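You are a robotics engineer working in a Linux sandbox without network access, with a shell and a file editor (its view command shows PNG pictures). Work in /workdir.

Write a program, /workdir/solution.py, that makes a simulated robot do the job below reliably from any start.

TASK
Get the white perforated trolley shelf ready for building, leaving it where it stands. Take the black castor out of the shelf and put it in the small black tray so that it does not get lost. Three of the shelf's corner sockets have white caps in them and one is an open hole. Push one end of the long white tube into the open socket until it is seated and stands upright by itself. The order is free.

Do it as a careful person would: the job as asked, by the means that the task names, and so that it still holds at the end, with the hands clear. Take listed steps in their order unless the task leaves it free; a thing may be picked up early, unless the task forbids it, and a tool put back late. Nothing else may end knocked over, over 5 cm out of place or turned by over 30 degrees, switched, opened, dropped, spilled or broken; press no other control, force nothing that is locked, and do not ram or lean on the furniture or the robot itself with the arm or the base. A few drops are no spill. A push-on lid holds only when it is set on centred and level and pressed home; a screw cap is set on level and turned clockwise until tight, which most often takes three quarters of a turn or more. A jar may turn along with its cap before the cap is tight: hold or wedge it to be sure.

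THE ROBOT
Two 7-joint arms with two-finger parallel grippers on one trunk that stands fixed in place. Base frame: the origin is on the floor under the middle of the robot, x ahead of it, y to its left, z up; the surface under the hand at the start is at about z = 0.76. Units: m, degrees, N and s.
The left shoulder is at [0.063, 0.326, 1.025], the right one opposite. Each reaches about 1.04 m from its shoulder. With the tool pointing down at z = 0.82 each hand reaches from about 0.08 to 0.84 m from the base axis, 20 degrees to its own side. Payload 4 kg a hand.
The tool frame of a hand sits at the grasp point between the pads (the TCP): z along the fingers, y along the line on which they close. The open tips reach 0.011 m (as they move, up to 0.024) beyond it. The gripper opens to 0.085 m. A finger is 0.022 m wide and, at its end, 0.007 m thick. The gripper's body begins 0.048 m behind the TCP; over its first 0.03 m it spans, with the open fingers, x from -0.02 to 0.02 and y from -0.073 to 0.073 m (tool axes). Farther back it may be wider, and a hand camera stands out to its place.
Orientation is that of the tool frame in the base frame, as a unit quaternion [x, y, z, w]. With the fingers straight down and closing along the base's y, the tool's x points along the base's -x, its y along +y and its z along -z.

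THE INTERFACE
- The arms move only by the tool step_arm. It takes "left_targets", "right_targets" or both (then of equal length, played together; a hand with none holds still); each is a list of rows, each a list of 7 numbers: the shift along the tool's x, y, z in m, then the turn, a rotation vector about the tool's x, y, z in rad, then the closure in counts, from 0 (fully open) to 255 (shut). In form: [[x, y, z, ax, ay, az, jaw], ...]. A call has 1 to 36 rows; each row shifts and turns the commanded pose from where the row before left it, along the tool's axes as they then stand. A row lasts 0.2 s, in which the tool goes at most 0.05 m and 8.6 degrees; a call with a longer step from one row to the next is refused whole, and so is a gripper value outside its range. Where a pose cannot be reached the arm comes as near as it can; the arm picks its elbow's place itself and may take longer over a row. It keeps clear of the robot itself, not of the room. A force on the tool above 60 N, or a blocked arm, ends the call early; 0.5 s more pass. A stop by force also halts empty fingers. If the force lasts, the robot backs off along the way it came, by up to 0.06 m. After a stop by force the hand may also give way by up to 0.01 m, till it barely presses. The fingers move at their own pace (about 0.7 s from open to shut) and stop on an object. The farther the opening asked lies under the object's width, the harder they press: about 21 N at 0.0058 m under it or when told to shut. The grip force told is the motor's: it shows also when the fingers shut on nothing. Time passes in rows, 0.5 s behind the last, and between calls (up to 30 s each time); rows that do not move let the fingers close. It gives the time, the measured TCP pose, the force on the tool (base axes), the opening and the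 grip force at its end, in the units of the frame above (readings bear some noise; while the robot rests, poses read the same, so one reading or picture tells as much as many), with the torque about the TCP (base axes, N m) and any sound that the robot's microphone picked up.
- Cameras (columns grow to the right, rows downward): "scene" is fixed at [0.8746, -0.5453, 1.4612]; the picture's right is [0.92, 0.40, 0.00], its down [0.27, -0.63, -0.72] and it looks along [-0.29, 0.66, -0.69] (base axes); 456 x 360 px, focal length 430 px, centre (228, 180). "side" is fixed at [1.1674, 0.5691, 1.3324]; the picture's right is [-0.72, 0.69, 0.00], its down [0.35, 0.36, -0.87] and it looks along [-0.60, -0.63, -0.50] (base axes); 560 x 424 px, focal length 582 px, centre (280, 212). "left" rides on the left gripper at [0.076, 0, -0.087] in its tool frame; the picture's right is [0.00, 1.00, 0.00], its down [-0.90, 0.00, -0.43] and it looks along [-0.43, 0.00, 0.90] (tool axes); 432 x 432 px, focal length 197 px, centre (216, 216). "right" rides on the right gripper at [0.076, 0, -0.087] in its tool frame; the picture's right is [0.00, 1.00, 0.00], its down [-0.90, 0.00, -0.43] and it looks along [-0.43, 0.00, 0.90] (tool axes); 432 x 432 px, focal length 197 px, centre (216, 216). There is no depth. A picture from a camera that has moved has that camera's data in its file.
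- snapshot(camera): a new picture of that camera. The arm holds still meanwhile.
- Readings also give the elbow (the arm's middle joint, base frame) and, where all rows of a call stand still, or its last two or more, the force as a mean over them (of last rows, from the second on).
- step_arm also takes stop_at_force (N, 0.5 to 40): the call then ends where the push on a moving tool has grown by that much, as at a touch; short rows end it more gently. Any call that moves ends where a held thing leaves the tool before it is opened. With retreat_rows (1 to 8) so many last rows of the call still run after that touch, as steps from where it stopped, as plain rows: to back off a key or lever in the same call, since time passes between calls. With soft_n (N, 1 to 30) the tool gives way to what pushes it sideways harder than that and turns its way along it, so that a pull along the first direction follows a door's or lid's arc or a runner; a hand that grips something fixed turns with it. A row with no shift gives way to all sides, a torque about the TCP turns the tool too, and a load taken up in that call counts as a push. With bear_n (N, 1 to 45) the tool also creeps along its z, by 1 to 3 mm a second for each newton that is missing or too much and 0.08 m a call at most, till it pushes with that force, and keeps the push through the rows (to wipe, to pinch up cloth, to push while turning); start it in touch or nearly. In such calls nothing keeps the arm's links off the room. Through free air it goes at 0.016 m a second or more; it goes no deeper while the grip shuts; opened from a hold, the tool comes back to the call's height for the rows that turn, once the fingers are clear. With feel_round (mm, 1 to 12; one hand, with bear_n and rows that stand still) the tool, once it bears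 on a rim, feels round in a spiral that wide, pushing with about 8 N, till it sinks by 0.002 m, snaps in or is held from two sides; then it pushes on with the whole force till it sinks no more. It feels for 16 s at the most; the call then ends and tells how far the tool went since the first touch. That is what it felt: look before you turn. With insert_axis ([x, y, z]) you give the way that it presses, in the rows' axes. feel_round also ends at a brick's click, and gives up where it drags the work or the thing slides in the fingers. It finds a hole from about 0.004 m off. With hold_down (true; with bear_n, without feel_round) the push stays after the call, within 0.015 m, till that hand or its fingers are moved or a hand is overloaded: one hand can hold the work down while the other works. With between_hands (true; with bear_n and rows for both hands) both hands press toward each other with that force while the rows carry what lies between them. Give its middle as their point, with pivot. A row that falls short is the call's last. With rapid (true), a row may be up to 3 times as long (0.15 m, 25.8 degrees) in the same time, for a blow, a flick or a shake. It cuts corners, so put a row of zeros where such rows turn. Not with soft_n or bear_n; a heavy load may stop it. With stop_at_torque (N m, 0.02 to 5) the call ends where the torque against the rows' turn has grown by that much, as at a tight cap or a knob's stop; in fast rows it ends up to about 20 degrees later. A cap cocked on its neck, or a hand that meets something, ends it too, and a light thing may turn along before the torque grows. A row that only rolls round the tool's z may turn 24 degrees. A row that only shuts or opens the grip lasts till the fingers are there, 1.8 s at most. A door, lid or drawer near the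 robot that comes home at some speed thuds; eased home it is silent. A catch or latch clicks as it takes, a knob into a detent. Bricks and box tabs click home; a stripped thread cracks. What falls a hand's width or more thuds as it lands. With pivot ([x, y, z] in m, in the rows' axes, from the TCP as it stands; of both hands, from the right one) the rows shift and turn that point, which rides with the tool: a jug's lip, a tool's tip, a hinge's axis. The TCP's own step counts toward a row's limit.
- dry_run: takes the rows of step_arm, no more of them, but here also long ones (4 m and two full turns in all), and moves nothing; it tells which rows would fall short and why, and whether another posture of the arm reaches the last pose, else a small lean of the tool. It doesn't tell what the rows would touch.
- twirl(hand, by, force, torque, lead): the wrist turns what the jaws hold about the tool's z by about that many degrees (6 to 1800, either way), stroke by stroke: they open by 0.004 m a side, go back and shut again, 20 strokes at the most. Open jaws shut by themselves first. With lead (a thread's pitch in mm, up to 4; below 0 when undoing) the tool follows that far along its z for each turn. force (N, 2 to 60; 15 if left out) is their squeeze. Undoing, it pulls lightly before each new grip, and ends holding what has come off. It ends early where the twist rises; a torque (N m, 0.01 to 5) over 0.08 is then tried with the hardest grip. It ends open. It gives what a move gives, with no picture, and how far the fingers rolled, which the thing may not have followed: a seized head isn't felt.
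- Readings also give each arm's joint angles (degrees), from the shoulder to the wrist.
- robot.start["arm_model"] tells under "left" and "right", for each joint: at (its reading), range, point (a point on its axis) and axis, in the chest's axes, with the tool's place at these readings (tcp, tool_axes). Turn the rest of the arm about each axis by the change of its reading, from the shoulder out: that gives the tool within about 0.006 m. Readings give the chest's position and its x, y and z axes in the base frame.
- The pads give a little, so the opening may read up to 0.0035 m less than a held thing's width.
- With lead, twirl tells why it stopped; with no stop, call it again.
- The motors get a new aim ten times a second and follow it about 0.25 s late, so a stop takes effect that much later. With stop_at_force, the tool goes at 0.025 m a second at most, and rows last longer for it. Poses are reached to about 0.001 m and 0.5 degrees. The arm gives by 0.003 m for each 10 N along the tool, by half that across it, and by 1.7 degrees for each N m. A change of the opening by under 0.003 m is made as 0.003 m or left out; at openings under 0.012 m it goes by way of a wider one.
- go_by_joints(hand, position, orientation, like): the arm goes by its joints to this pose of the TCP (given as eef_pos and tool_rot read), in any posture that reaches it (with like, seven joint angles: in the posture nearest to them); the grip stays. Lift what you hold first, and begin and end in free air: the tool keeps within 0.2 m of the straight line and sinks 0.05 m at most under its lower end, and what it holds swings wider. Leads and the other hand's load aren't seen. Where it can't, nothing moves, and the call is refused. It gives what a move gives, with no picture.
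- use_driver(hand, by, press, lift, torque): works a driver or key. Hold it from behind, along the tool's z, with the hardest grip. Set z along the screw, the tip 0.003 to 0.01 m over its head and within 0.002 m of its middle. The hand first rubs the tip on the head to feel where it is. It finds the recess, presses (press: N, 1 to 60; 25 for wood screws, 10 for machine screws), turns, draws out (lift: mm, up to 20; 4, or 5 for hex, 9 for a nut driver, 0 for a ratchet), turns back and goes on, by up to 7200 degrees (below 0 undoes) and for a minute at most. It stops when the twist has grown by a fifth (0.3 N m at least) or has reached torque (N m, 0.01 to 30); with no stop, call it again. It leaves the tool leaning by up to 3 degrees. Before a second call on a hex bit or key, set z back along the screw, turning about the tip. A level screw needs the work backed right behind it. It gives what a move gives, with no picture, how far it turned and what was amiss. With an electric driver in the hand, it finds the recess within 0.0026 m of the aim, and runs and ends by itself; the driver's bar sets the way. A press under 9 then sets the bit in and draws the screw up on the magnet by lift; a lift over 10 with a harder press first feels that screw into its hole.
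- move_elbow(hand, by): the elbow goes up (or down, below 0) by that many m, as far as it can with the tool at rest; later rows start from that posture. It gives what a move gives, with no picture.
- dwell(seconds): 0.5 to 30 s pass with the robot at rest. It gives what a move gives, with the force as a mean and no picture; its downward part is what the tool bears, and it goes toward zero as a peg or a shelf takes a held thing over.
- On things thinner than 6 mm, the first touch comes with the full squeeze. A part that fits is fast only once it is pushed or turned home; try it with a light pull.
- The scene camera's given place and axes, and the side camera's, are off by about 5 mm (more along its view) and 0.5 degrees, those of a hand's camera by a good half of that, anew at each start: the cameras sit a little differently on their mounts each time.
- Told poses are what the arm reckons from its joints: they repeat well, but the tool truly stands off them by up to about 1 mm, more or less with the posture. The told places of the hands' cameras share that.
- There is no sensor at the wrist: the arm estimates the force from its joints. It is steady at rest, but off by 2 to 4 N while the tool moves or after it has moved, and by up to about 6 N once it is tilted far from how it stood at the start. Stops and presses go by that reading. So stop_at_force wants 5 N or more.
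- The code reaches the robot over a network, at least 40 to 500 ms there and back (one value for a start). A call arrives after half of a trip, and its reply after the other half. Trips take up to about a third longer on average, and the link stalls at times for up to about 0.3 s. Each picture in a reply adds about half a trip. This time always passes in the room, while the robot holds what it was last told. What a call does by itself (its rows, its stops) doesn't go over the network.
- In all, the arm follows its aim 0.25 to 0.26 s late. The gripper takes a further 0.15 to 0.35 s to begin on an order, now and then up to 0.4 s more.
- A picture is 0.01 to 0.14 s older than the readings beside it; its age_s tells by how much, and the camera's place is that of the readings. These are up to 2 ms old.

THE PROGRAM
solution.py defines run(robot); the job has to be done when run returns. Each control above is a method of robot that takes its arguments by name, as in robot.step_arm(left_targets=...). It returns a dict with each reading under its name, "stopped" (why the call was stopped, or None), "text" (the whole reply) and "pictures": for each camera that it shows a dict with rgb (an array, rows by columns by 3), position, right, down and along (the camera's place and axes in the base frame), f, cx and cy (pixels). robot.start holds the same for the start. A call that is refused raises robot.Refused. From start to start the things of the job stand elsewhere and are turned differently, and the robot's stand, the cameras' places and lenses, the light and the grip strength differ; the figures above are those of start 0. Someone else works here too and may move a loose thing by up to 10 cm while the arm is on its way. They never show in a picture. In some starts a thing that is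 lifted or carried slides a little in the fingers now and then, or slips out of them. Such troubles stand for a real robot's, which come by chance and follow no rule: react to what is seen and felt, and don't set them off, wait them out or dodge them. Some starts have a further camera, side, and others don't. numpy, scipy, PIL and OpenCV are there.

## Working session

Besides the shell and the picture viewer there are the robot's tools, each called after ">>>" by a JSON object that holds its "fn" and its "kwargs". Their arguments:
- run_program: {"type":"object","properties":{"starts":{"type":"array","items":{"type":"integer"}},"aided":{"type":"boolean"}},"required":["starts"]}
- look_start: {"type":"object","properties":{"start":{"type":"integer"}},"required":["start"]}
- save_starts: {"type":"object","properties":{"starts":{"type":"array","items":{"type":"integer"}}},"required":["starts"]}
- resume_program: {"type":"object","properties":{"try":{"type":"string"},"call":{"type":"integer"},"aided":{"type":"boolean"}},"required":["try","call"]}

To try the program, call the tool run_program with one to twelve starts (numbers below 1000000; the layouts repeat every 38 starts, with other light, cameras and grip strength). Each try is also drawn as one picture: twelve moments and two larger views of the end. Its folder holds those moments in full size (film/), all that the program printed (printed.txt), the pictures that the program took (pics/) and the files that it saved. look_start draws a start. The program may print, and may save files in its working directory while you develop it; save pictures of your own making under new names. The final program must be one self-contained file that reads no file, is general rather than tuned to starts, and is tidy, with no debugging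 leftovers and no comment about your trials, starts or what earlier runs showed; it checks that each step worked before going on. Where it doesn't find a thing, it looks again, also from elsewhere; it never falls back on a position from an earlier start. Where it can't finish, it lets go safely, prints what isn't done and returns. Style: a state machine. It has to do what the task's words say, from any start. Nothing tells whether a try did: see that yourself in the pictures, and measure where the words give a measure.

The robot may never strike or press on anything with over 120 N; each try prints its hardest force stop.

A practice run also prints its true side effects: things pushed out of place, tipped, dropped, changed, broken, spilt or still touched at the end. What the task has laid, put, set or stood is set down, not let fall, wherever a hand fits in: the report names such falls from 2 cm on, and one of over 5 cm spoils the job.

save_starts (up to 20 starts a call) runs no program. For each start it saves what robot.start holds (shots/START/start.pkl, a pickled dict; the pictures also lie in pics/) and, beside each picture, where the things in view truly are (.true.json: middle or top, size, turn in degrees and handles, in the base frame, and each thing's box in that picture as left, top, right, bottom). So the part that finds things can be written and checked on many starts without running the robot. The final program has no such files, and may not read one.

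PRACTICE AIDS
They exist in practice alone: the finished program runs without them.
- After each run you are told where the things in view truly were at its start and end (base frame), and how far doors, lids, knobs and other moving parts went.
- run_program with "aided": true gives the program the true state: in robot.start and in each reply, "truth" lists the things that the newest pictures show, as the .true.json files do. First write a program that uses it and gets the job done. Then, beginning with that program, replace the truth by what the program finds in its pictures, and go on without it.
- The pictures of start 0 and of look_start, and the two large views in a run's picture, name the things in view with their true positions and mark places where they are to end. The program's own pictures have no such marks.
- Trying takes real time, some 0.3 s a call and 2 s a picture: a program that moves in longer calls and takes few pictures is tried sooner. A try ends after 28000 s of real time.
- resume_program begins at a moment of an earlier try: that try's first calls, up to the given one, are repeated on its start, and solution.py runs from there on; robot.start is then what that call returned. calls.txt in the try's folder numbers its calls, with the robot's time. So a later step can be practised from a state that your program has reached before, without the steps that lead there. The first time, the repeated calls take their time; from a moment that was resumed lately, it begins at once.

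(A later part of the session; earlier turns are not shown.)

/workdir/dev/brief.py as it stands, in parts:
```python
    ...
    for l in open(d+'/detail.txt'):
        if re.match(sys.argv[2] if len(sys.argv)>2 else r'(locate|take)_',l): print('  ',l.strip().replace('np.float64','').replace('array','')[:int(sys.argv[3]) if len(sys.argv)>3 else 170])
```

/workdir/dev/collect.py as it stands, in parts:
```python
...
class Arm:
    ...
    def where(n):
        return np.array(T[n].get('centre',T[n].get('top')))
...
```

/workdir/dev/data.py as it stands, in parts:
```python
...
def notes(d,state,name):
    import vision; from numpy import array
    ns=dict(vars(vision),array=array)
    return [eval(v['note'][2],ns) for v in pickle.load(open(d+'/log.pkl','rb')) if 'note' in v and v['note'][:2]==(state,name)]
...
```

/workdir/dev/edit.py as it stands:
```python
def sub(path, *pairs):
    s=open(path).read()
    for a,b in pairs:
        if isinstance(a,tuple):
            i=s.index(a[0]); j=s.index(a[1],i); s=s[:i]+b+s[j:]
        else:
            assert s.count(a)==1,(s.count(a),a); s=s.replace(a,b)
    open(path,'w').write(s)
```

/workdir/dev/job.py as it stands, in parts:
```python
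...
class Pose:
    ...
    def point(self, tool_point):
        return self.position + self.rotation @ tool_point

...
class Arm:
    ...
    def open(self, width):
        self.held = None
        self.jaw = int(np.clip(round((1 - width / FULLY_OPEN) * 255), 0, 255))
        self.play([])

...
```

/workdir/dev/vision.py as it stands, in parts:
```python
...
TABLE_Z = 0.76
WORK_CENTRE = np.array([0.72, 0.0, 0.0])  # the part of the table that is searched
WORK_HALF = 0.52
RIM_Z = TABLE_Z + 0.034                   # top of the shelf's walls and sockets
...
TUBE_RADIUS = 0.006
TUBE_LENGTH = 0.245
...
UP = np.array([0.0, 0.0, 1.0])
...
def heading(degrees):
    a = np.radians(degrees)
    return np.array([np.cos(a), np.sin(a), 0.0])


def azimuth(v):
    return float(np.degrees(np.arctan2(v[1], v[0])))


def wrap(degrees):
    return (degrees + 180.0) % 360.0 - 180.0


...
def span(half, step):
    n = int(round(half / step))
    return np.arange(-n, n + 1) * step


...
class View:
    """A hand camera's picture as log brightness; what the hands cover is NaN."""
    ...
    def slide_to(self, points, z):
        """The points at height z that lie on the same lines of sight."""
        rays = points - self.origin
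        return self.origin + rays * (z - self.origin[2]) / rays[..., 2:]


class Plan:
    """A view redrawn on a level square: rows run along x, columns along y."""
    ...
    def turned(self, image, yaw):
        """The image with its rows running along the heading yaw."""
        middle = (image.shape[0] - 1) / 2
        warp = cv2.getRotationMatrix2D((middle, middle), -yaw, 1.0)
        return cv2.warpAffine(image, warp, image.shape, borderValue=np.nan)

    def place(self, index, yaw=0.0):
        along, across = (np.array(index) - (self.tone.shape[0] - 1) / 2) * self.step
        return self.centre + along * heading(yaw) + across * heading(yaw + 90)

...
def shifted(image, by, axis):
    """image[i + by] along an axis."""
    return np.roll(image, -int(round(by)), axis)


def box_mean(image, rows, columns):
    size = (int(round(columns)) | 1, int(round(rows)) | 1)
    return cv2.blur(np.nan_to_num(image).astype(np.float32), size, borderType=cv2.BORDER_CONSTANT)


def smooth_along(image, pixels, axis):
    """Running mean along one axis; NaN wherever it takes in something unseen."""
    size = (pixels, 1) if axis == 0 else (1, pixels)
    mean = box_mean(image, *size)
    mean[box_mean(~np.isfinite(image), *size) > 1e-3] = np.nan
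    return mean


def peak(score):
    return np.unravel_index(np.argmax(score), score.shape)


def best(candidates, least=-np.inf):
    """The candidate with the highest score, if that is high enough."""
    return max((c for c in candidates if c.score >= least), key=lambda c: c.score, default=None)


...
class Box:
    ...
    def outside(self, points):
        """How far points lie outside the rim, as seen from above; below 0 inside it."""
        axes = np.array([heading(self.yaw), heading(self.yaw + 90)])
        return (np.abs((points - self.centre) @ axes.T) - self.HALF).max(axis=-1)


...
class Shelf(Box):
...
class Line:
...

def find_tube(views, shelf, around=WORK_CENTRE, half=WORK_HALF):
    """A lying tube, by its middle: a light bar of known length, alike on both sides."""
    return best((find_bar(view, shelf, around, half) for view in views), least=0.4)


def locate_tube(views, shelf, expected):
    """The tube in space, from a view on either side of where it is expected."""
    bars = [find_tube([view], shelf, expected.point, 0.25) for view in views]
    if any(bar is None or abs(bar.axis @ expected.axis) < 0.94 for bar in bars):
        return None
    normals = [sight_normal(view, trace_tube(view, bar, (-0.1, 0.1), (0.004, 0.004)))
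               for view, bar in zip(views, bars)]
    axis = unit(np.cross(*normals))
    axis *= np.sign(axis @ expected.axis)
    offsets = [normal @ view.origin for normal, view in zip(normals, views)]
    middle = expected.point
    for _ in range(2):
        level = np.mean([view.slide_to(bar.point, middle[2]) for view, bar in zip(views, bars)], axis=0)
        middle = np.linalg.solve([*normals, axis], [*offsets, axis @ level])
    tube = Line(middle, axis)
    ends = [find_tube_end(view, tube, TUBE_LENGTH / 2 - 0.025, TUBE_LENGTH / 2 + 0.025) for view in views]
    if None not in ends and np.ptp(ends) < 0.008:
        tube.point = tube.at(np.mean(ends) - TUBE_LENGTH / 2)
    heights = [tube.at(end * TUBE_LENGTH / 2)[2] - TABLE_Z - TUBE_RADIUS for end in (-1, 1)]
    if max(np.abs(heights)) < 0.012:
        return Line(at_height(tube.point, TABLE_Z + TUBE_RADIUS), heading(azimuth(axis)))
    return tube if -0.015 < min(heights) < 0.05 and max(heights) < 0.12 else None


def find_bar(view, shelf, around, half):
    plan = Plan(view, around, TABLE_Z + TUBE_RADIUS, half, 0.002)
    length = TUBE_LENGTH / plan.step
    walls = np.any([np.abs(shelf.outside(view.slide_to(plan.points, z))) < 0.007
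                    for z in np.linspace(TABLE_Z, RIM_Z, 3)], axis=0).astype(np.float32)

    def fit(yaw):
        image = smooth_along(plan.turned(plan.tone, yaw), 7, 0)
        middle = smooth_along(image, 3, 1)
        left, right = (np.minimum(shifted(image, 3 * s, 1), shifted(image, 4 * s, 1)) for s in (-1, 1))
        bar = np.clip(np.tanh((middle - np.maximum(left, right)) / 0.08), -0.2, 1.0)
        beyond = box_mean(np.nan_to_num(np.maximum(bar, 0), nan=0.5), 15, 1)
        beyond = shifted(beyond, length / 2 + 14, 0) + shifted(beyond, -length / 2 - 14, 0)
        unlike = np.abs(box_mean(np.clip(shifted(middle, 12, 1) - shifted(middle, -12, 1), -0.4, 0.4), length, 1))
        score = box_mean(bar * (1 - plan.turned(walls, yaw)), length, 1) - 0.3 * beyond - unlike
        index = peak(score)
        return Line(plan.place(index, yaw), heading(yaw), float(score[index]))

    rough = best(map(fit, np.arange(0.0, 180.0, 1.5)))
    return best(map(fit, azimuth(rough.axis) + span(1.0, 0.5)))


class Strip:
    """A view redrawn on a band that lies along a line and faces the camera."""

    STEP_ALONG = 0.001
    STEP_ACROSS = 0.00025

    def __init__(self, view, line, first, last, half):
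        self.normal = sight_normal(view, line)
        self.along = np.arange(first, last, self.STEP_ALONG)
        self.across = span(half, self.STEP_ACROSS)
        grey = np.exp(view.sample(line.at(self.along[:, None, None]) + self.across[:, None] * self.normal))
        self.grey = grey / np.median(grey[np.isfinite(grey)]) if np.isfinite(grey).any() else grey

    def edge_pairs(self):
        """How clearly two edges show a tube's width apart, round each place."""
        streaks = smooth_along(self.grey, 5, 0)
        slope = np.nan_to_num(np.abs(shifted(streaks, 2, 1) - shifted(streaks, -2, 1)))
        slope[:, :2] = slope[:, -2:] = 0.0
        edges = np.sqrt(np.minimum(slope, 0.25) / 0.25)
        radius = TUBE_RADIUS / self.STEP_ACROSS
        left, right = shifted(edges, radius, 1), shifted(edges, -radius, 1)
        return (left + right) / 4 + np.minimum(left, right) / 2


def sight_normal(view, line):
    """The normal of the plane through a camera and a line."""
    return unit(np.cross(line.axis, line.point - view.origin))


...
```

View /workdir/dev/g.png

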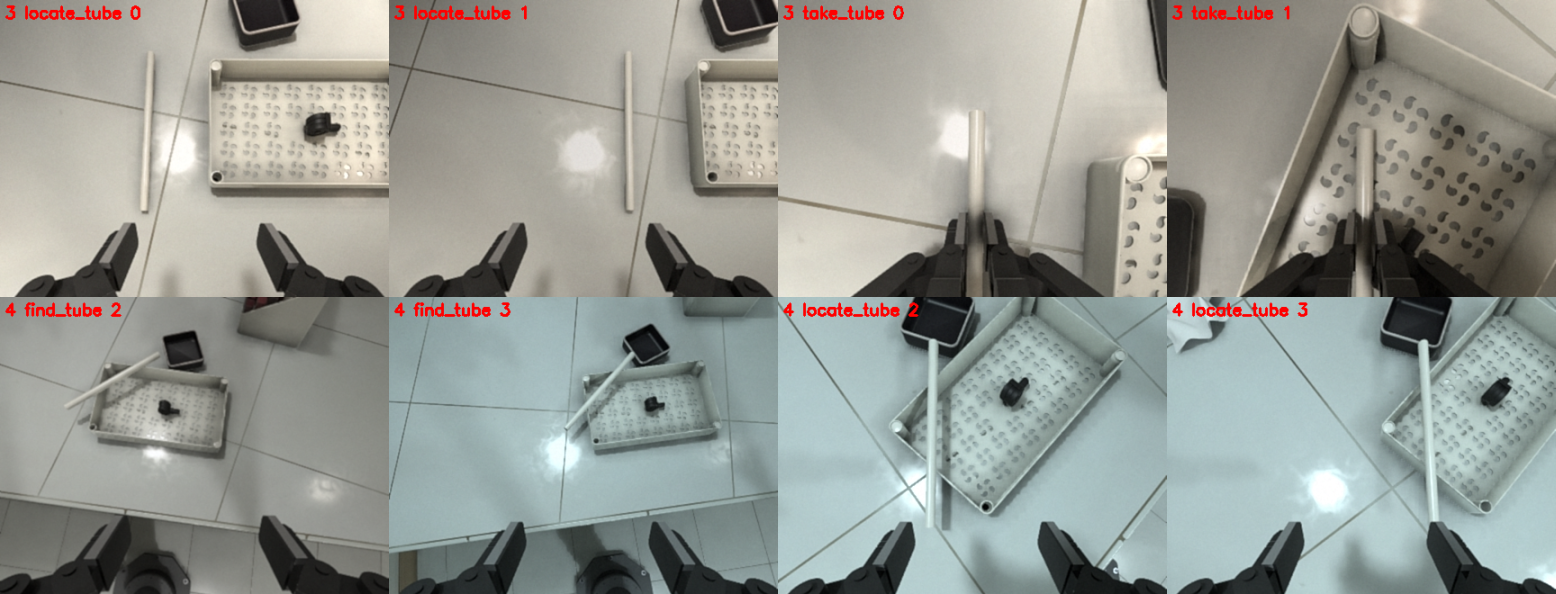

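```bash
cd /workdir && ls -d runs/*/log.pkl | sed 's/_start.*//' | sort | uniq -c; nproc; python - <<'E'
import json,glob
t=json.load(open(sorted(glob.glob('shots/4/pics/*.true.json'))[0])); print(json.dumps(t)[:1500])
E
for s in 0 1 2 3 4 5 6; do echo == $s; grep -E "^(find_tube|locate_tube|   find_tube|     locate_tube)" runs/015_start$s/detail.txt | sed 's/array//g; s/np.float64//g' | cut -c1-135 | grep -v "^locate" | head -24; done
```

```text
      1 runs/010
     12 runs/011
     12 runs/012
     12 runs/013
      8 runs/014
     12 runs/015
2
{"time_s": 0.0, "things": [{"name": "castor", "centre": [0.72, -0.104, 0.77], "size": [0.016, 0.016, 0.018], "yaw": -90.0, "tilt": 90, "foot_top_z": [0.762, 0.778], "box": [70, 260, 80, 266]}, {"name": "make-up tray", "centre": [0.883, -0.097, 0.772], "size": [0.092, 0.092, 0.024], "yaw": -68.0, "tilt": 0, "foot_top_z": [0.76, 0.784], "box": [70, 298, 94, 313]}, {"name": "plastic tube", "centre": [0.72, 0.17, 0.766], "size": [0.012, 0.012, 0.245], "yaw": 89.0, "tilt": 90, "foot_top_z": [0.76, 0.772], "box": [183, 216, 193, 300]}, {"name": "single tray near right corner socket", "top": [0.641, 0.07, 0.778], "size": [0.014, 0.014], "yaw": -90.0}, {"name": "end cap", "centre": [0.641, -0.21, 0.786], "size": [0.018, 0.018, 0.014], "yaw": -90.0, "tilt": 0, "foot_top_z": [0.779, 0.793], "box": [5, 236, 15, 244]}, {"name": "first castor swivel", "centre": [0.72, -0.082, 0.777], "moves": "turns", "axis": [0.0, -1.0, 0.0], "pivot": [0.72, -0.097, 0.77], "now": 0.0, "shut_open": [0.0, 360.0], "box": [76, 258, 91, 274]}, {"name": "first castor wheel", "centre": [0.72, -0.076, 0.779], "moves": "turns", "axis": [1.0, 0.0, 0.0], "pivot": [0.72, -0.076, 0.779], "now": -94.9, "shut_open": [0.0, 360.0], "box": [77, 259, 93, 273]}, {"name": "shelf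 tray", "centre": [0.72, -0.07, 0.777], "size": [0.298, 0.177, 0.034], "yaw": -90.0, "tilt": 0, "foot_top_z": [0.76, 0.794], "box": [4, 230, 156, 298]}, {"name": "end cap", "centre": [0.799, -0.21, 0.786], "size": [0.018, 0.018, 0.014], "yaw": -90.0, 
== 0
find_tube t=0.0 
   find_tube Line(point=([0.678, 0.178, 0.766]), axis=([1., 0., 0.]), score=0.912221372127533)
   find_tube Line(point=([0.6739, 0.1701, 0.766 ]), axis=([-0.9998,  0.0175,  0.    ]), score=0.760776698589325)
   find_tube Line(point=([0.676, 0.17 , 0.766]), axis=([1., 0., 0.]), score=0.8121945858001709)
     locate_tube Line(point=([0.6743, 0.1694, 0.766 ]), axis=([ 0.9999, -0.0144,  0.    ]), score=0.0)
find_tube t=63.3 
   find_tube Line(point=([0.6791, 0.1767, 0.766 ]), axis=([-0.9998,  0.0175,  0.    ]), score=0.8953208327293396)
   find_tube Line(point=([0.677 , 0.1708, 0.766 ]), axis=([ 0.9998, -0.0175,  0.    ]), score=0.7669996619224548)
   find_tube Line(point=([0.6769, 0.1688, 0.766 ]), axis=([-0.9998,  0.0175,  0.    ]), score=0.8205201625823975)
     locate_tube Line(point=([0.681 , 0.1688, 0.766 ]), axis=([ 0.9999, -0.0163,  0.    ]), score=0.0)
== 1
find_tube t=0.0 
   find_tube Line(point=([0.6706, 0.0664, 0.766 ]), axis=([-1.    ,  0.0087,  0.    ]), score=0.9056152105331421)
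   find_tube Line(point=([0.6846, 0.0703, 0.766 ]), axis=([ 1.    , -0.0087,  0.    ]), score=0.771274983882904)
   find_tube Line(point=([0.6726, 0.0704, 0.766 ]), axis=([1., 0., 0.]), score=0.8049455285072327)
     locate_tube Line(point=([0.6699, 0.0698, 0.766 ]), axis=([ 0.9999, -0.0151,  0.    ]), score=0.0)
find_tube t=62.4 
   find_tube Line(point=([0.6181, 0.084 , 0.766 ]), axis=([0.9483, 0.3173, 0.    ]), score=0.8985770344734192)
   find_tube Line(point=([0.6111, 0.0858, 0.766 ]), axis=([0.9455, 0.3256, 0.    ]), score=0.8159309029579163)
   find_tube Line(point=([0.6111, 0.0858, 0.766 ]), axis=([0.9455, 0.3256, 0.    ]), score=0.7495813965797424)
     locate_tube Line(point=([0.6113, 0.0865, 0.766 ]), axis=([0.9453, 0.3262, 0.    ]), score=0.0)
== 2
find_tube t=0.0 
   find_tube Line(point=([0.726, 0.174, 0.766]), axis=([1., 0., 0.]), score=0.9068440198898315)
   find_tube Line(point=([0.7259, 0.168 , 0.766 ]), axis=([-0.9998,  0.0175,  0.    ]), score=0.7613841891288757)
   find_tube Line(point=([0.7259, 0.166 , 0.766 ]), axis=([ 0.9998, -0.0175,  0.    ]), score=0.8175921440124512)
     locate_tube Line(point=([0.7243, 0.1674, 0.766 ]), axis=([ 0.9998, -0.0217,  0.    ]), score=0.0)
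find_tube t=62.4 
   find_tube Line(point=([0.6397, 0.1407, 0.766 ]), axis=([0.5225, 0.8526, 0.    ]), score=0.890775203704834)
   find_tube Line(point=([0.6369, 0.14  , 0.766 ]), axis=([0.5225, 0.8526, 0.    ]), score=0.7535120844841003)
   find_tube Line(point=([0.6573, 0.1721, 0.766 ]), axis=([0.5373, 0.8434, 0.    ]), score=0.5165921449661255)
     locate_tube Line(point=([0.6471, 0.1567, 0.766 ]), axis=([0.5067, 0.8621, 0.    ]), score=0.0)
== 3
find_tube t=0.0 
   find_tube Line(point=([0.678, 0.166, 0.766]), axis=([1., 0., 0.]), score=0.8096036911010742)
   find_tube Line(point=([0.672 , 0.1661, 0.766 ]), axis=([ 0.9998, -0.0175,  0.    ]), score=0.7649929523468018)
   find_tube Line(point=([0.672 , 0.1661, 0.766 ]), axis=([-0.9998,  0.0175,  0.    ]), score=0.7942809462547302)
     locate_tube Line(point=([0.6755, 0.1665, 0.766 ]), axis=([ 0.9998, -0.0191,  0.    ]), score=0.0)
find_tube t=67.8 
   find_tube Line(point=([ 0.6835, -0.059 ,  0.766 ]), axis=([-0.4226,  0.9063,  0.    ]), score=0.9223014116287231)
   find_tube Line(point=([ 0.6954, -0.093 ,  0.766 ]), axis=([-0.3827,  0.9239,  0.    ]), score=0.7436850070953369)
   find_tube Line(point=([ 0.6773, -0.0552,  0.766 ]), axis=([-0.4226,  0.9063,  0.    ]), score=0.719349205493927)
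     locate_tube Line(point=([ 0.6759, -0.05  ,  0.766 ]), axis=([ 0.4087, -0.9127,  0.    ]), score=0.0)
find_tube t=108.7 
   find_tube Line(point=([ 0.6822, -0.0568,  0.766 ]), axis=([-0.4147,  0.91  ,  0.    ]), score=0.9195654988288879)
   find_tube Line(point=([ 0.6951, -0.0839,  0.766 ]), axis=([-0.4305,  0.9026,  0.    ]), score=0.752170741558075)
   find_tube Line(point=([ 0.6778, -0.0522,  0.766 ]), axis=([-0.4147,  0.91  ,  0.    ]), score=0.7244170904159546)
     locate_tube Line(point=([ 0.6847, -0.0683,  0.766 ]), axis=([ 0.4106, -0.9118,  0.    ]), score=0.0)
find_tube t=176.3 
   find_tube Line(point=([ 0.6785, -0.0551,  0.766 ]), axis=([-0.3987,  0.9171,  0.    ]), score=0.7481628656387329)
   find_tube Line(point=([ 0.692 , -0.0928,  0.766 ]), axis=([-0.3827,  0.9239,  0.    ]), score=0.8077716827392578)
   find_tube Line(point=([ 0.6751, -0.0522,  0.766 ]), axis=([-0.3987,  0.9171,  0.    ]), score=0.7278858423233032)
     locate_tube Line(point=([ 0.6742, -0.0525,  0.766 ]), axis=([ 0.392, -0.92 ,  0.   ]), score=0.0)
find_tube t=215.0 
   find_tube Line(point=([ 0.6848, -0.0665,  0.766 ]), axis=([-0.3827,  0.9239,  0.    ]), score=0.8459007740020752)
   find_tube Line(point=([ 0.6959, -0.0987,  0.766 ]), axis=([-0.3827,  0.9239,  0.    ]), score=0.8207002878189087)
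   find_tube Line(point=([ 0.6746, -0.0536,  0.766 ]), axis=([-0.4067,  0.9135,  0.    ]), score=0.6668745279312134)
== 4
find_tube t=0.0 
   find_tube Line(point=([0.734, 0.18 , 0.766]), axis=([1., 0., 0.]), score=0.8885864019393921)
   find_tube Line(point=([0.726, 0.166, 0.766]), axis=([1., 0., 0.]), score=0.7777733206748962)
   find_tube Line(point=([0.7277, 0.1641, 0.766 ]), axis=([-0.9998,  0.0175,  0.    ]), score=0.8182330131530762)
     locate_tube Line(point=([0.722 , 0.1652, 0.766 ]), axis=([ 0.9999, -0.0141,  0.    ]), score=0.0)
find_tube t=71.3 
   find_tube Line(point=([0.7883, 0.0284, 0.766 ]), axis=([-0.6626,  0.749 ,  0.    ]), score=0.5241530537605286)
   find_tube Line(point=([ 0.7615, -0.0714,  0.766 ]), axis=([0.0087, 1.    , 0.    ]), score=0.4823717474937439)
   find_tube Line(point=([ 0.7623, -0.0716,  0.766 ]), axis=([0., 1., 0.]), score=0.5319031476974487)
     locate_tube None
find_tube t=103.1 
   find_tube Line(point=([0.7737, 0.0241, 0.766 ]), axis=([-0.6691,  0.7431,  0.    ]), score=0.5203975439071655)
   find_tube Line(point=([ 0.7617, -0.0719,  0.766 ]), axis=([0., 1., 0.]), score=0.46932458877563477)
   find_tube Line(point=([ 0.7878, -0.0174,  0.766 ]), axis=([-0.682 ,  0.7314,  0.    ]), score=0.5031396150588989)
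     locate_tube None
find_tube t=130.3 
   find_tube Line(point=([ 0.8014, -0.0114,  0.766 ]), axis=([-0.6561,  0.7547,  0.    ]), score=0.5592533349990845)
find_tube t=164.6 
   find_tube Line(point=([0.4623, 0.3654, 0.766 ]), axis=([-0.0262,  0.9997,  0.    ]), score=0.6079652309417725)
   find_tube Line(point=([0.4697, 0.3916, 0.766 ]), axis=([-0.0262,  0.9997,  0.    ]), score=0.5058190822601318)
   find_tube Line(point=([0.4655, 0.4093, 0.766 ]), axis=([0.0262, 0.9997, 0.    ]), score=0.4450778663158417)
     locate_tube Line(point=([0.4703, 0.4052, 0.766 ]), axis=([-0.002,  1.   ,  0.   ]), score=0.0)
find_tube t=208.5 
   find_tube Line(point=([ 0.4642, -0.2156,  0.766 ]), axis=([0.0175, 0.9998, 0.    ]), score=0.5538694858551025)
== 5
find_tube t=0.0 
   find_tube Line(point=([0.718, 0.066, 0.766]), axis=([1., 0., 0.]), score=0.9463732838630676)
   find_tube Line(point=([0.732 , 0.0699, 0.766 ]), axis=([ 1.    , -0.0087,  0.    ]), score=0.8241672515869141)
   find_tube Line(point=([0.732 , 0.0638, 0.766 ]), axis=([-0.9998,  0.0175,  0.    ]), score=0.8435140252113342)
     locate_tube Line(point=([0.7164, 0.0661, 0.766 ]), axis=([ 0.9999, -0.0118,  0.    ]), score=0.0)
find_tube t=92.6 
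   find_tube Line(point=([0.766, 0.06 , 0.766]), axis=([1., 0., 0.]), score=0.9577518701553345)
   find_tube Line(point=([0.762, 0.064, 0.766]), axis=([1., 0., 0.]), score=0.787520170211792)
   find_tube Line(point=([0.762 , 0.0581, 0.766 ]), axis=([ 0.9998, -0.0175,  0.    ]), score=0.82649827003479)
     locate_tube Line(point=([0.7546, 0.0611, 0.766 ]), axis=([ 1.    , -0.0097,  0.    ]), score=0.0)
find_tube t=141.7 
   find_tube Line(point=([0.7555, 0.0571, 0.766 ]), axis=([-0.9997,  0.0262,  0.    ]), score=0.9354334473609924)
   find_tube Line(point=([0.7735, 0.0591, 0.766 ]), axis=([1., 0., 0.]), score=0.815067708492279)
   find_tube Line(point=([0.7734, 0.0545, 0.766 ]), axis=([-0.9994,  0.0349,  0.    ]), score=0.8670293092727661)
     locate_tube Line(point=([0.7547, 0.0574, 0.766 ]), axis=([ 0.9997, -0.0259,  0.    ]), score=0.0)
== 6
find_tube t=0.0 
   find_tube Line(point=([0.722, 0.164, 0.766]), axis=([1., 0., 0.]), score=0.8839477300643921)
   find_tube Line(point=([0.734 , 0.1679, 0.766 ]), axis=([ 1.    , -0.0087,  0.    ]), score=0.8193042874336243)
   find_tube Line(point=([0.74 , 0.164, 0.766]), axis=([1., 0., 0.]), score=0.8566994071006775)
     locate_tube Line(point=([0.7288, 0.1662, 0.766 ]), axis=([ 0.9999, -0.0108,  0.    ]), score=0.0)
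find_tube t=105.8 
   find_tube Line(point=([ 0.4682, -0.1435,  0.766 ]), axis=([0.0262, 0.9997, 0.    ]), score=0.682865560054779)
   find_tube Line(point=([ 0.4692, -0.1054,  0.766 ]), axis=([-0.0262,  0.9997,  0.    ]), score=0.5824193954467773)
   find_tube Line(point=([ 0.4622, -0.0676,  0.766 ]), axis=([-0.0262,  0.9997,  0.    ]), score=0.424922913312912)
     locate_tube None
find_tube t=194.9 
find_tube t=251.7 
find_tube t=304.2 
find_tube t=350.2 
   find_tube Line(point=([ 0.4683, -0.2135,  0.766 ]), axis=([0.0262, 0.9997, 0.    ]), score=0.6413037180900574)
   find_tube Line(point=([ 0.469 , -0.1615,  0.766 ]), axis=([-0.0262,  0.9997,  0.    ]), score=0.5038068890571594)
   find_tube Line(point=([ 0.4623, -0.1356,  0.766 ]), axis=([-0.0262,  0.9997,  0.    ]), score=0.43105003237724304)
     locate_tube Line(point=([ 0.4681, -0.1379,  0.7526]), axis=([-0.0002,  1.    , -0.0068]), score=0.0)
find_tube t=436.0 
find_tube t=493.9 
```

```bash
cd /workdir && cat > dev/t12.py <<'E'
import sys; sys.path.insert(0,'dev')
from data import *
import vision; from vision import *
from numpy import array
def tube_truth(n):
    for f in glob.glob(f'/workdir/shots/{n%38}/pics/*.true.json'):
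        for x in json.load(open(f))['things']:
            if x['name']=='plastic tube': return Line(np.array(x['centre']),heading(x['yaw']-90))
# collect (tag, view, shelf, true tube or None)
def collect():
    out=[]
    ns=dict(vars(vision),array=array)
    for d in sorted(glob.glob('runs/01[1-9]_*')):
        if not os.path.exists(d+'/log.pkl'): continue
        n=int(d.split('start')[1]); L=pickle.load(open(d+'/log.pkl','rb')); truth=tube_truth(n)
        shelf=None; pend=[]; picked=False
        for v in L:
            if 'note' in v:
                st,name,r=v['note']
                if name=='find_shelf' and r!='None' and shelf is None: shelf=eval(r,ns)
                if st=='take_tube': picked=True
            elif v['state'] in('find_tube',) : pend.append((picked,v))
        for i,(p,v) in enumerate(pend):
            if shelf is not None: out.append((f'{d[5:8]}_{n}_{i}',v,shelf,None if p else truth))
    return out
if __name__=='__main__':
    C=collect(); print(len(C), sum(c[3] is not None for c in C)); print([c[0] for c in C if c[3] is None])
    pickle.dump([(t,v,vars(s),None if l is None else vars(l)) for t,v,s,l in C],open('dev/tubeviews.pkl','wb'))
E
python dev/t12.py
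```

```text
172 70
['015_0_2', '015_0_3', '015_1_2', '015_1_3', '015_2_2', '015_2_3', '015_3_2', '015_3_3', '015_3_4', '015_3_5', '015_3_6', '015_3_7', '015_3_8', '015_3_9', '015_3_10', '015_3_11', '015_3_12', '015_3_13', '015_3_14', '015_3_15', '015_3_16', '015_3_17', '015_3_18', '015_3_19', '015_4_2', '015_4_3', '015_4_4', '015_4_5', '015_4_6', '015_4_7', '015_4_8', '015_4_9', '015_4_10', '015_4_11', '015_4_12', '015_4_13', '015_4_14', '015_4_15', '015_4_16', '015_4_17', '015_4_18', '015_4_19', '015_5_2', '015_5_3', '015_5_4', '015_5_5', '015_6_2', '015_6_3', '015_6_4', '015_6_5', '015_6_6', '015_6_7', '015_6_8', '015_6_9', '015_6_10', '015_6_11', '015_6_12', '015_6_13', '015_6_14', '015_6_15', '015_6_16', '015_6_17', '015_6_18', '015_6_19', '015_6_20', '015_6_21', '015_6_22', '015_6_23', '015_6_24', '015_6_25', '015_6_26', '015_6_27', '015_6_28', '015_6_29', '015_6_30', '015_6_31', '015_6_32', '015_6_33', '015_6_34', '015_6_35', '015_6_36', '015_6_37', '015_6_38', '015_6_39', '015_6_40', '015_6_41', '015_6_42', '015_6_43', '015_6_44', '015_6_45', '015_6_46', '015_6_47', '015_6_48', '015_6_49', '015_6_50', '015_6_51', '015_6_52', '015_6_53', '015_6_54', '015_6_55', '015_6_56', '015_6_57']
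```

```bash
cd /workdir && cat > dev/t13.py <<'E'
import sys; sys.path.insert(0,'dev')
from data import *
from vision import *
from multiprocessing import Pool
cv2.setNumThreads(1)
TRUE={'015_0':([0.681,0.1688,.766],0),'015_1':([0.6113,0.0865,.766],19),'015_2':([0.6397,0.1407,.766],59),'015_3':([0.6759,-0.05,.770],114),'015_4':([0.768,0.022,.80],131.5),'015_5':([0.7546,0.06,.766],0)}
def variants(view,shelf,truth,z=TABLE_Z+TUBE_RADIUS):
    plan = Plan(view, WORK_CENTRE, z, WORK_HALF, 0.002)
    length = TUBE_LENGTH / plan.step
    walls = np.any([np.abs(shelf.outside(view.slide_to(plan.points, h))) < 0.007 for h in np.linspace(TABLE_Z, RIM_Z, 3)], axis=0).astype(np.float32)
    near=np.zeros(plan.tone.shape,np.float32)
    if truth is not None:
        d=view.slide_to(plan.points,truth.point[2])-truth.point
        near=((np.abs(d@truth.axis)<0.2)&(np.abs(d@np.cross(UP,truth.axis))<0.03)).astype(np.float32)
    res={}
    for yaw in np.arange(0,180,1.5):
        image = smooth_along(plan.turned(plan.tone, yaw), 7, 0)
        middle = smooth_along(image, 3, 1)
        left, right = (np.minimum(shifted(image, 3 * s, 1), shifted(image, 4 * s, 1)) for s in (-1, 1))
        bar = np.clip(np.tanh((middle - np.maximum(left, right)) / 0.08), -0.2, 1.0)
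        pos=np.nan_to_num(np.maximum(bar, 0), nan=0.5)
        b = box_mean(pos, 15, 1); b1 = shifted(b, length / 2 + 14, 0) + shifted(b, -length / 2 - 14, 0)
        b = box_mean(ndimage.maximum_filter1d(pos,3,1), 41, 1); b2 = shifted(b, length / 2 + 26, 0) + shifted(b, -length / 2 - 26, 0)
        b = box_mean(pos, 41, 1); b3 = shifted(b, length / 2 + 26, 0) + shifted(b, -length / 2 - 26, 0)
        unlike = np.abs(box_mean(np.clip(shifted(middle, 12, 1) - shifted(middle, -12, 1), -0.4, 0.4), length, 1))
        w=1-plan.turned(walls, yaw)
        m0=box_mean(bar*w,length,1)
        m1=m0 if abs(wrap(4*(yaw-shelf.yaw)))<4*12 else box_mean(bar,length,1)
        N=np.nan_to_num(plan.turned(near,yaw))>0.5
        ok=truth is not None and abs(heading(yaw)@truth.axis)>0.98
        for k,s in dict(old=m0-.3*b1-unlike,w=m1-.3*b1-unlike,b2=m1-.4*b2-unlike,b3=m1-.5*b3-unlike,b13=m1-.3*b1-.4*b3-unlike).items():
            r=res.setdefault(k,[-1,-1,None])
            if ok: r[0]=max(r[0],s[N].max()); s=np.where(N,-1,s)
            if s.max()>r[1]: r[1]=s.max(); r[2]=(*np.round(plan.place(peak(s),yaw)[:2],2),yaw)
    return res
def job(c):
    t,v,s,l=c
    key='_'.join(t.split('_')[:2])
    truth=Line(**l) if l else Line(np.array(TRUE[key][0]),heading(TRUE[key][1])) if key in TRUE else None
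    return t,variants(View(v['pic'],v['tip'],v['hidden']),Shelf(**s),truth)
if __name__=='__main__':
    C=pickle.load(open('dev/tubeviews.pkl','rb'))
    C=[c for c in C if not c[0].startswith('015_6') or int(c[0].split('_')[2])<10]
    with Pool(2) as p: R=p.map(job,C)
    pickle.dump(R,open('dev/t13.pkl','wb'))
    for k in R[0][1]:
        nom=np.array([r[k][:2] for (t,r),c in zip(R,C) if c[3]])
        pair=nom[:,0].reshape(-1,2).max(1)
        print(k,'true(best of pair) min %.2f med %.2f'%(pair.min(),np.median(pair)),'false top',np.round(sorted(r[k][1] for t,r in R)[::-1][:12],2))
        print('    rim',np.round([r[k][0] for t,r in R if t.startswith('015_4')],2))
        print('    in ',np.round([r[k][0] for t,r in R if t.startswith('015_3')],2))
E
time python dev/t13.py
```

```text
old true(best of pair) min 0.81 med 0.91 false top [0.68 0.68 0.65 0.65 0.65 0.65 0.64 0.64 0.62 0.62 0.62 0.62]
    rim [0.89 0.7  0.37 0.5  0.42 0.52 0.27 0.52 0.37 0.52 0.37 0.54 0.36 0.51 0.4  0.51 0.25 0.54 0.38 0.51]
    in  [0.81 0.53 0.62 0.91 0.49 0.91 0.72 0.79 0.74 0.74 0.75 0.85 0.63 0.89 0.32 0.89 0.58 0.73 0.83 0.78]
w true(best of pair) min 0.81 med 0.91 false top [0.71 0.68 0.68 0.65 0.65 0.65 0.65 0.64 0.64 0.62 0.62 0.62]
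    rim [0.89 0.7  0.84 0.88 0.85 0.85 0.54 0.83 0.74 0.87 0.76 0.88 0.83 0.89 0.82 0.83 0.54 0.89 0.75 0.86]
    in  [0.81 0.53 0.62 0.91 0.49 0.91 0.72 0.85 0.74 0.78 0.75 0.85 0.63 0.89 0.31 0.89 0.58 0.77 0.84 0.84]
b2 true(best of pair) min 0.77 med 0.89 false top [0.66 0.54 0.54 0.53 0.52 0.52 0.52 0.51 0.51 0.51 0.51 0.5 ]
    rim [0.87 0.67 0.84 0.82 0.73 0.79 0.49 0.76 0.74 0.76 0.75 0.77 0.84 0.82 0.75 0.77 0.49 0.86 0.76 0.78]
    in  [0.78 0.43 0.59 0.73 0.48 0.79 0.62 0.76 0.64 0.71 0.73 0.76 0.62 0.86 0.3  0.71 0.48 0.7  0.74 0.75]
b3 true(best of pair) min 0.76 med 0.90 false top [0.71 0.63 0.58 0.57 0.56 0.56 0.55 0.54 0.53 0.53 0.52 0.52]
    rim [0.88 0.7  0.84 0.82 0.83 0.82 0.44 0.83 0.74 0.78 0.76 0.79 0.83 0.83 0.81 0.8  0.44 0.89 0.75 0.77]
    in  [0.8  0.47 0.61 0.79 0.48 0.78 0.6  0.72 0.62 0.67 0.74 0.81 0.63 0.88 0.31 0.73 0.47 0.66 0.72 0.72]
b13 true(best of pair) min 0.77 med 0.89 false top [0.7  0.63 0.58 0.56 0.56 0.55 0.53 0.53 0.53 0.53 0.52 0.52]
    rim [0.88 0.69 0.8  0.81 0.83 0.8  0.34 0.83 0.73 0.79 0.76 0.8  0.79 0.83 0.8  0.77 0.34 0.88 0.72 0.78]
    in  [0.79 0.46 0.61 0.78 0.48 0.8  0.63 0.68 0.64 0.61 0.73 0.8  0.63 0.88 0.3  0.75 0.48 0.59 0.75 0.68]
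real	2m41.783s
user	4m49.188s
sys	0m2.225s
```

```bash
cd /workdir && python - <<'E'
import sys; sys.path.insert(0,'dev')
from data import *
R=pickle.load(open('dev/t13.pkl','rb'))
for t,r in sorted(R,key=lambda x:-x[1]['b2'][1])[:6]: print(t,r['b2'])
for d in sorted(glob.glob('runs/01[1-5]_*')):
    if os.path.exists(d+'/log.pkl'):
        e=notes(d,'locate_tube','find_tube_end') if 0 else [v['note'][2] for v in pickle.load(open(d+'/log.pkl','rb')) if 'note' in v and v['note'][1]=='find_tube_end' and v['note'][0] in('locate_tube','take_tube')]
        if e: print(d[5:],[x if x=='None' else round(float(x.replace('np.float64(','').strip(')')),3) for x in e][:9],end=' | ')
E
```

```text
015_6_4 [-1, np.float32(0.6619277), (np.float64(0.78), np.float64(-0.02), np.float64(76.5))]
015_3_4 [np.float32(0.4785692), np.float32(0.5395563), (np.float64(1.1), np.float64(-0.37), np.float64(171.0))]
015_3_8 [np.float32(0.6424931), np.float32(0.5392234), (np.float64(1.02), np.float64(-0.41), np.float64(172.5))]
015_3_16 [np.float32(0.48314556), np.float32(0.5300861), (np.float64(1.02), np.float64(-0.41), np.float64(172.5))]
015_9_1 [np.float32(0.49046126), np.float32(0.52355045), (np.float64(0.71), np.float64(-0.12), np.float64(90.0))]
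015_3_6 [np.float32(0.622566), np.float32(0.51963055), (np.float64(1.02), np.float64(-0.41), np.float64(172.5))]
011_start100 [0.079] | 011_start101 [0.087] | 011_start102 [0.086] | 011_start103 [0.086] | 011_start104 [0.084] | 011_start105 [0.083] | 011_start106 [0.088] | 011_start107 [0.077] | 011_start108 [0.085] | 011_start109 [0.077] | 011_start110 [0.085] | 011_start111 [0.071] | 012_start112 [0.121, 0.12, 0.086] | 012_start113 [0.111, 0.111, 0.085] | 012_start114 [0.108, 0.107, 0.083] | 012_start115 [0.108, 0.109, 0.081] | 012_start116 [0.114, 0.114, 0.083] | 012_start117 [0.109, 0.108, 0.083] | 012_start118 [0.116, 0.115, 0.084] | 012_start119 [0.116, 0.116, 0.089] | 012_start120 [0.118, 0.117, 0.086] | 012_start121 ['None', 'None', 0.071] | 012_start122 ['None', 0.12, 0.08] | 012_start123 [0.116, 0.116, 0.086] | 015_start0 [0.117, 0.118, 0.084, 0.121, 0.122, 0.08] | 015_start1 [0.11, 0.108, 0.087, 0.118, 0.118, 0.083] | 015_start2 [0.117, 0.117, 0.086, 'None', 0.094, 0.065, 0.089] | 015_start3 [0.12, 0.12, 0.08, 0.096, 0.095, 0.1, 'None', 0.07, 0.099] | 015_start4 [0.116, 0.117, 0.086, 'None', 'None', 'None', 'None'] | 015_start5 [0.111, 0.11, 0.093, 0.119, 0.118, 'None', 0.107, 0.108, 0.094] | 015_start6 [0.11, 0.112, 0.083, 'None', 'None', 0.137, 0.104] | 015_start7 [0.121, 0.12, 0.086] | 015_start8 [0.117, 0.118, 0.06, 0.092] | 015_start9 [0.118, 0.118, 0.118, 0.118, 0.083] | 
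```

```bash
cd /workdir && cp dev/vision.py dev/vision_v3.bak && cp dev/job.py dev/job_v3.bak && python - <<'E'
import sys; sys.path.insert(0,'dev')
from edit import sub
sub('dev/vision.py',
(('def find_tube(views, shelf, around','    normals = [sight_normal(view, trace_tube'),
'''def find_tube(views, shelf):
    """A lying tube, by its middle, anywhere on the table."""
    return best((find_bar(view, shelf, WORK_CENTRE, WORK_HALF, 90 + span(90, 1.5)) for view in views), least=0.6)


def locate_tube(views, shelf, expected):
    """The tube in space, from a view on either side of where it is expected."""
    bars = [find_bar(view, shelf, expected.point, 0.06, azimuth(expected.axis) + span(15, 1.5)) for view in views]
    if min(bar.score for bar in bars) < 0.3 or max(bar.score for bar in bars) < 0.55:
        return None
'''),
('TUBE_LENGTH / 2 - 0.025, TUBE_LENGTH / 2 + 0.025) for view in views]','TUBE_LENGTH / 2 - 0.035, TUBE_LENGTH / 2 + 0.025) for view in views]'),
(('def find_bar(','class Strip'),
'''def find_bar(view, shelf, around, radius, yaws):
    """A light bar of the tube's length that is alike on both sides, ends at both ends and is no wall of the shelf."""
    plan = Plan(view, around, TABLE_Z + TUBE_RADIUS, min(radius + 0.22, WORK_HALF), 0.002)
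    length = TUBE_LENGTH / plan.step
    walls = np.any([np.abs(shelf.outside(view.slide_to(plan.points, z))) < 0.007
                    for z in np.linspace(TABLE_Z, RIM_Z, 3)], axis=0).astype(np.float32)
    within = plan.within(radius)

    def fit(yaw):
        image = smooth_along(plan.turned(plan.tone, yaw), 7, 0)
        middle = smooth_along(image, 3, 1)
        left, right = (np.minimum(shifted(image, 3 * s, 1), shifted(image, 4 * s, 1)) for s in (-1, 1))
        bar = np.clip(np.tanh((middle - np.maximum(left, right)) / 0.08), -0.2, 1.0)
        beyond = box_mean(ndimage.maximum_filter1d(np.nan_to_num(np.maximum(bar, 0), nan=0.4), 3, 1), 41, 1)
        beyond = shifted(beyond, length / 2 + 24, 0) + shifted(beyond, -length / 2 - 24, 0)
        unlike = np.abs(box_mean(np.clip(shifted(middle, 12, 1) - shifted(middle, -12, 1), -0.4, 0.4), length, 1))
        if abs((yaw - shelf.yaw + 45) % 90 - 45) < 12:
            bar *= 1 - plan.turned(walls, yaw)
        score = (box_mean(bar, length, 1) - 0.4 * beyond - unlike) * within
        index = peak(score)
        return Line(plan.place(index, yaw), heading(yaw), float(score[index]))

    rough = best(map(fit, yaws))
    return best(map(fit, azimuth(rough.axis) + span(1.0, 0.5)))


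'''))
E
cat > dev/t14.py <<'E'
import sys; sys.path.insert(0,'dev')
from data import *
import vision; from vision import *
from numpy import array
from t12 import tube_truth
from multiprocessing import Pool
cv2.setNumThreads(1)
ns=dict(vars(vision),array=array)
def job(d):
    out=[]; n=int(d.split('start')[1]); L=pickle.load(open(d+'/log.pkl','rb')); truth=tube_truth(n)
    shelf=None; sv=[]; cv=[]; exp=None; first=True
    for v in L:
        if 'note' in v:
            st,name,r=v['note']
            if name=='find_shelf' and r!='None': shelf=eval(r,ns)
            if name=='find_tube' and st=='find_tube' and sv and shelf:
                exp=find_tube(sv[-2:],shelf); sv=[]
                if exp is None: out.append(f'{d[5:]} survey None')
            if name=='locate_tube' and exp is not None:
                vs=cv[-2:]
                exp.axis=exp.axis*np.sign(exp.axis@vs[0].axes[2])
                b=[find_bar(w,shelf,exp.point,0.06,azimuth(exp.axis)+span(15,1.5)).score for w in vs]
                t=locate_tube(vs,shelf,exp)
                s=f'{d[5:]} survey {exp.score:.2f} close {np.round(b,2)} '
                if t is None: s+='None'
                elif first: s+=f'err {np.round((t.point-truth.point)*1000)}'
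                else: s+=f'{np.round(t.point,3)} {np.round(t.axis,2)} from {np.round(exp.point,3)}'
                out.append(s); first=False
        elif v['state']=='find_tube': sv.append(View(v['pic'],v['tip'],v['hidden']))
        elif v['state'] in('locate_tube','take_tube'): cv.append(View(v['pic'],v['tip'],v['hidden']))
    return out
if __name__=='__main__':
    with Pool(2) as p:
        for o in p.imap(job,[d for d in sorted(glob.glob(sys.argv[1])) if os.path.exists(d+'/log.pkl')]):
            for l in o: print(l)
E
time python dev/t14.py 'runs/01[25]_*'
```

```text
012_start112 survey 0.89 close [0.72 0.8 ] err [ 4. -4.  0.]
012_start113 survey 0.92 close [0.75 0.78] err [6. 2. 0.]
012_start114 survey 0.92 close [0.73 0.79] err [8. 0. 0.]
012_start115 survey 0.92 close [0.73 0.78] err [ 9. -2.  0.]
012_start116 survey 0.91 close [0.76 0.79] err [7. 1. 0.]
012_start117 survey 0.89 close [0.73 0.78] err [6. 1. 0.]
012_start118 survey 0.90 close [0.73 0.79] err [ 1. -2.  0.]
012_start119 survey 0.91 close [0.76 0.79] err [ 1. -1.  0.]
012_start120 survey 0.92 close [0.75 0.8 ] err [3. 1. 0.]
012_start121 survey 0.88 close [0.75 0.77] err [13.  1.  0.]
012_start122 survey 0.93 close [0.76 0.77] err [ 3. -2.  0.]
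012_start123 survey 0.90 close [0.75 0.8 ] err [0. 1. 0.]
015_start0 survey 0.90 close [0.74 0.78] err [ 4. -1.  0.]
015_start0 survey 0.89 close [0.74 0.79] [0.681 0.169 0.766] [ 1.   -0.02  0.  ] from [0.679 0.177 0.766]
015_start1 survey 0.89 close [0.73 0.78] err [-0. -0. -8.]
015_start1 survey 0.82 close [0.8  0.73] [0.612 0.087 0.766] [0.95 0.33 0.  ] from [0.609 0.081 0.766]
015_start2 survey 0.88 close [0.7  0.76] err [ 4. -3.  0.]
015_start2 survey 0.87 close [0.71 0.46] [0.633 0.134 0.766] [0.52 0.86 0.  ] from [0.639 0.142 0.766]
015_start3 survey 0.78 close [0.74 0.77] err [ 5. -4.  0.]
015_start3 survey 0.73 close [0.52 0.7 ] [ 0.676 -0.05   0.766] [ 0.41 -0.91  0.  ] from [ 0.684 -0.061  0.766]
015_start3 survey 0.81 close [0.57 0.69] [ 0.681 -0.06   0.766] [ 0.41 -0.91  0.  ] from [ 0.681 -0.054  0.766]
015_start3 survey 0.75 close [0.6  0.58] [ 0.674 -0.052  0.766] [ 0.39 -0.92  0.  ] from [ 0.677 -0.053  0.766]
015_start3 survey 0.77 close [0.61 0.57] [ 0.676 -0.055  0.766] [ 0.4  -0.92  0.  ] from [ 0.683 -0.063  0.766]
015_start3 survey 0.85 close [0.64 0.51] [ 0.686 -0.08   0.766] [ 0.39 -0.92  0.  ] from [ 0.683 -0.063  0.766]
015_start3 survey 0.74 close [0.71 0.56] [ 0.674 -0.058  0.766] [ 0.38 -0.93  0.  ] from [ 0.676 -0.057  0.766]
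015_start3 survey 0.79 close [0.66 0.53] [ 0.675 -0.048  0.766] [ 0.36 -0.93  0.  ] from [ 0.679 -0.054  0.766]
015_start4 survey 0.87 close [0.76 0.8 ] err [ 2. -5.  0.]
015_start4 survey 0.82 close [0.51 0.57] [0.754 0.042 0.802] [ 0.67 -0.74  0.  ] from [0.784 0.033 0.766]
015_start4 survey 0.76 close [0.51 0.61] [0.754 0.042 0.802] [ 0.67 -0.74 -0.  ] from [0.781 0.016 0.766]
015_start4 survey 0.77 close [-0. -0.] None
015_start4 survey 0.83 close [-0. -0.] None
015_start4 survey 0.76 close [0.48 0.54] None
015_start5 survey 0.94 close [0.77 0.79] err [-4. -4.  0.]
015_start5 survey 0.95 close [0.76 0.8 ] [0.755 0.061 0.766] [ 1.   -0.01  0.  ] from [0.767 0.06  0.766]
015_start5 survey 0.87 close [0.75 0.8 ] [0.754 0.058 0.766] [ 1.   -0.03  0.  ] from [0.758 0.057 0.766]
015_start6 survey 0.87 close [0.77 0.8 ] err [ 6. -4.  0.]
015_start6 survey None
015_start6 survey None
015_start7 survey 0.88 close [0.77 0.78] err [2. 0. 0.]
015_start8 survey 0.95 close [0.74 0.81] err [ 1. -2.  0.]
015_start9 survey 0.89 close [0.75 0.78] err [3. 3. 0.]
015_start9 survey 0.89 close [0.75 0.79] [0.673 0.123 0.766] [ 1.   -0.01  0.  ] from [0.679 0.122 0.766]
real	1m22.949s
user	2m26.201s
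sys	0m1.890s
```

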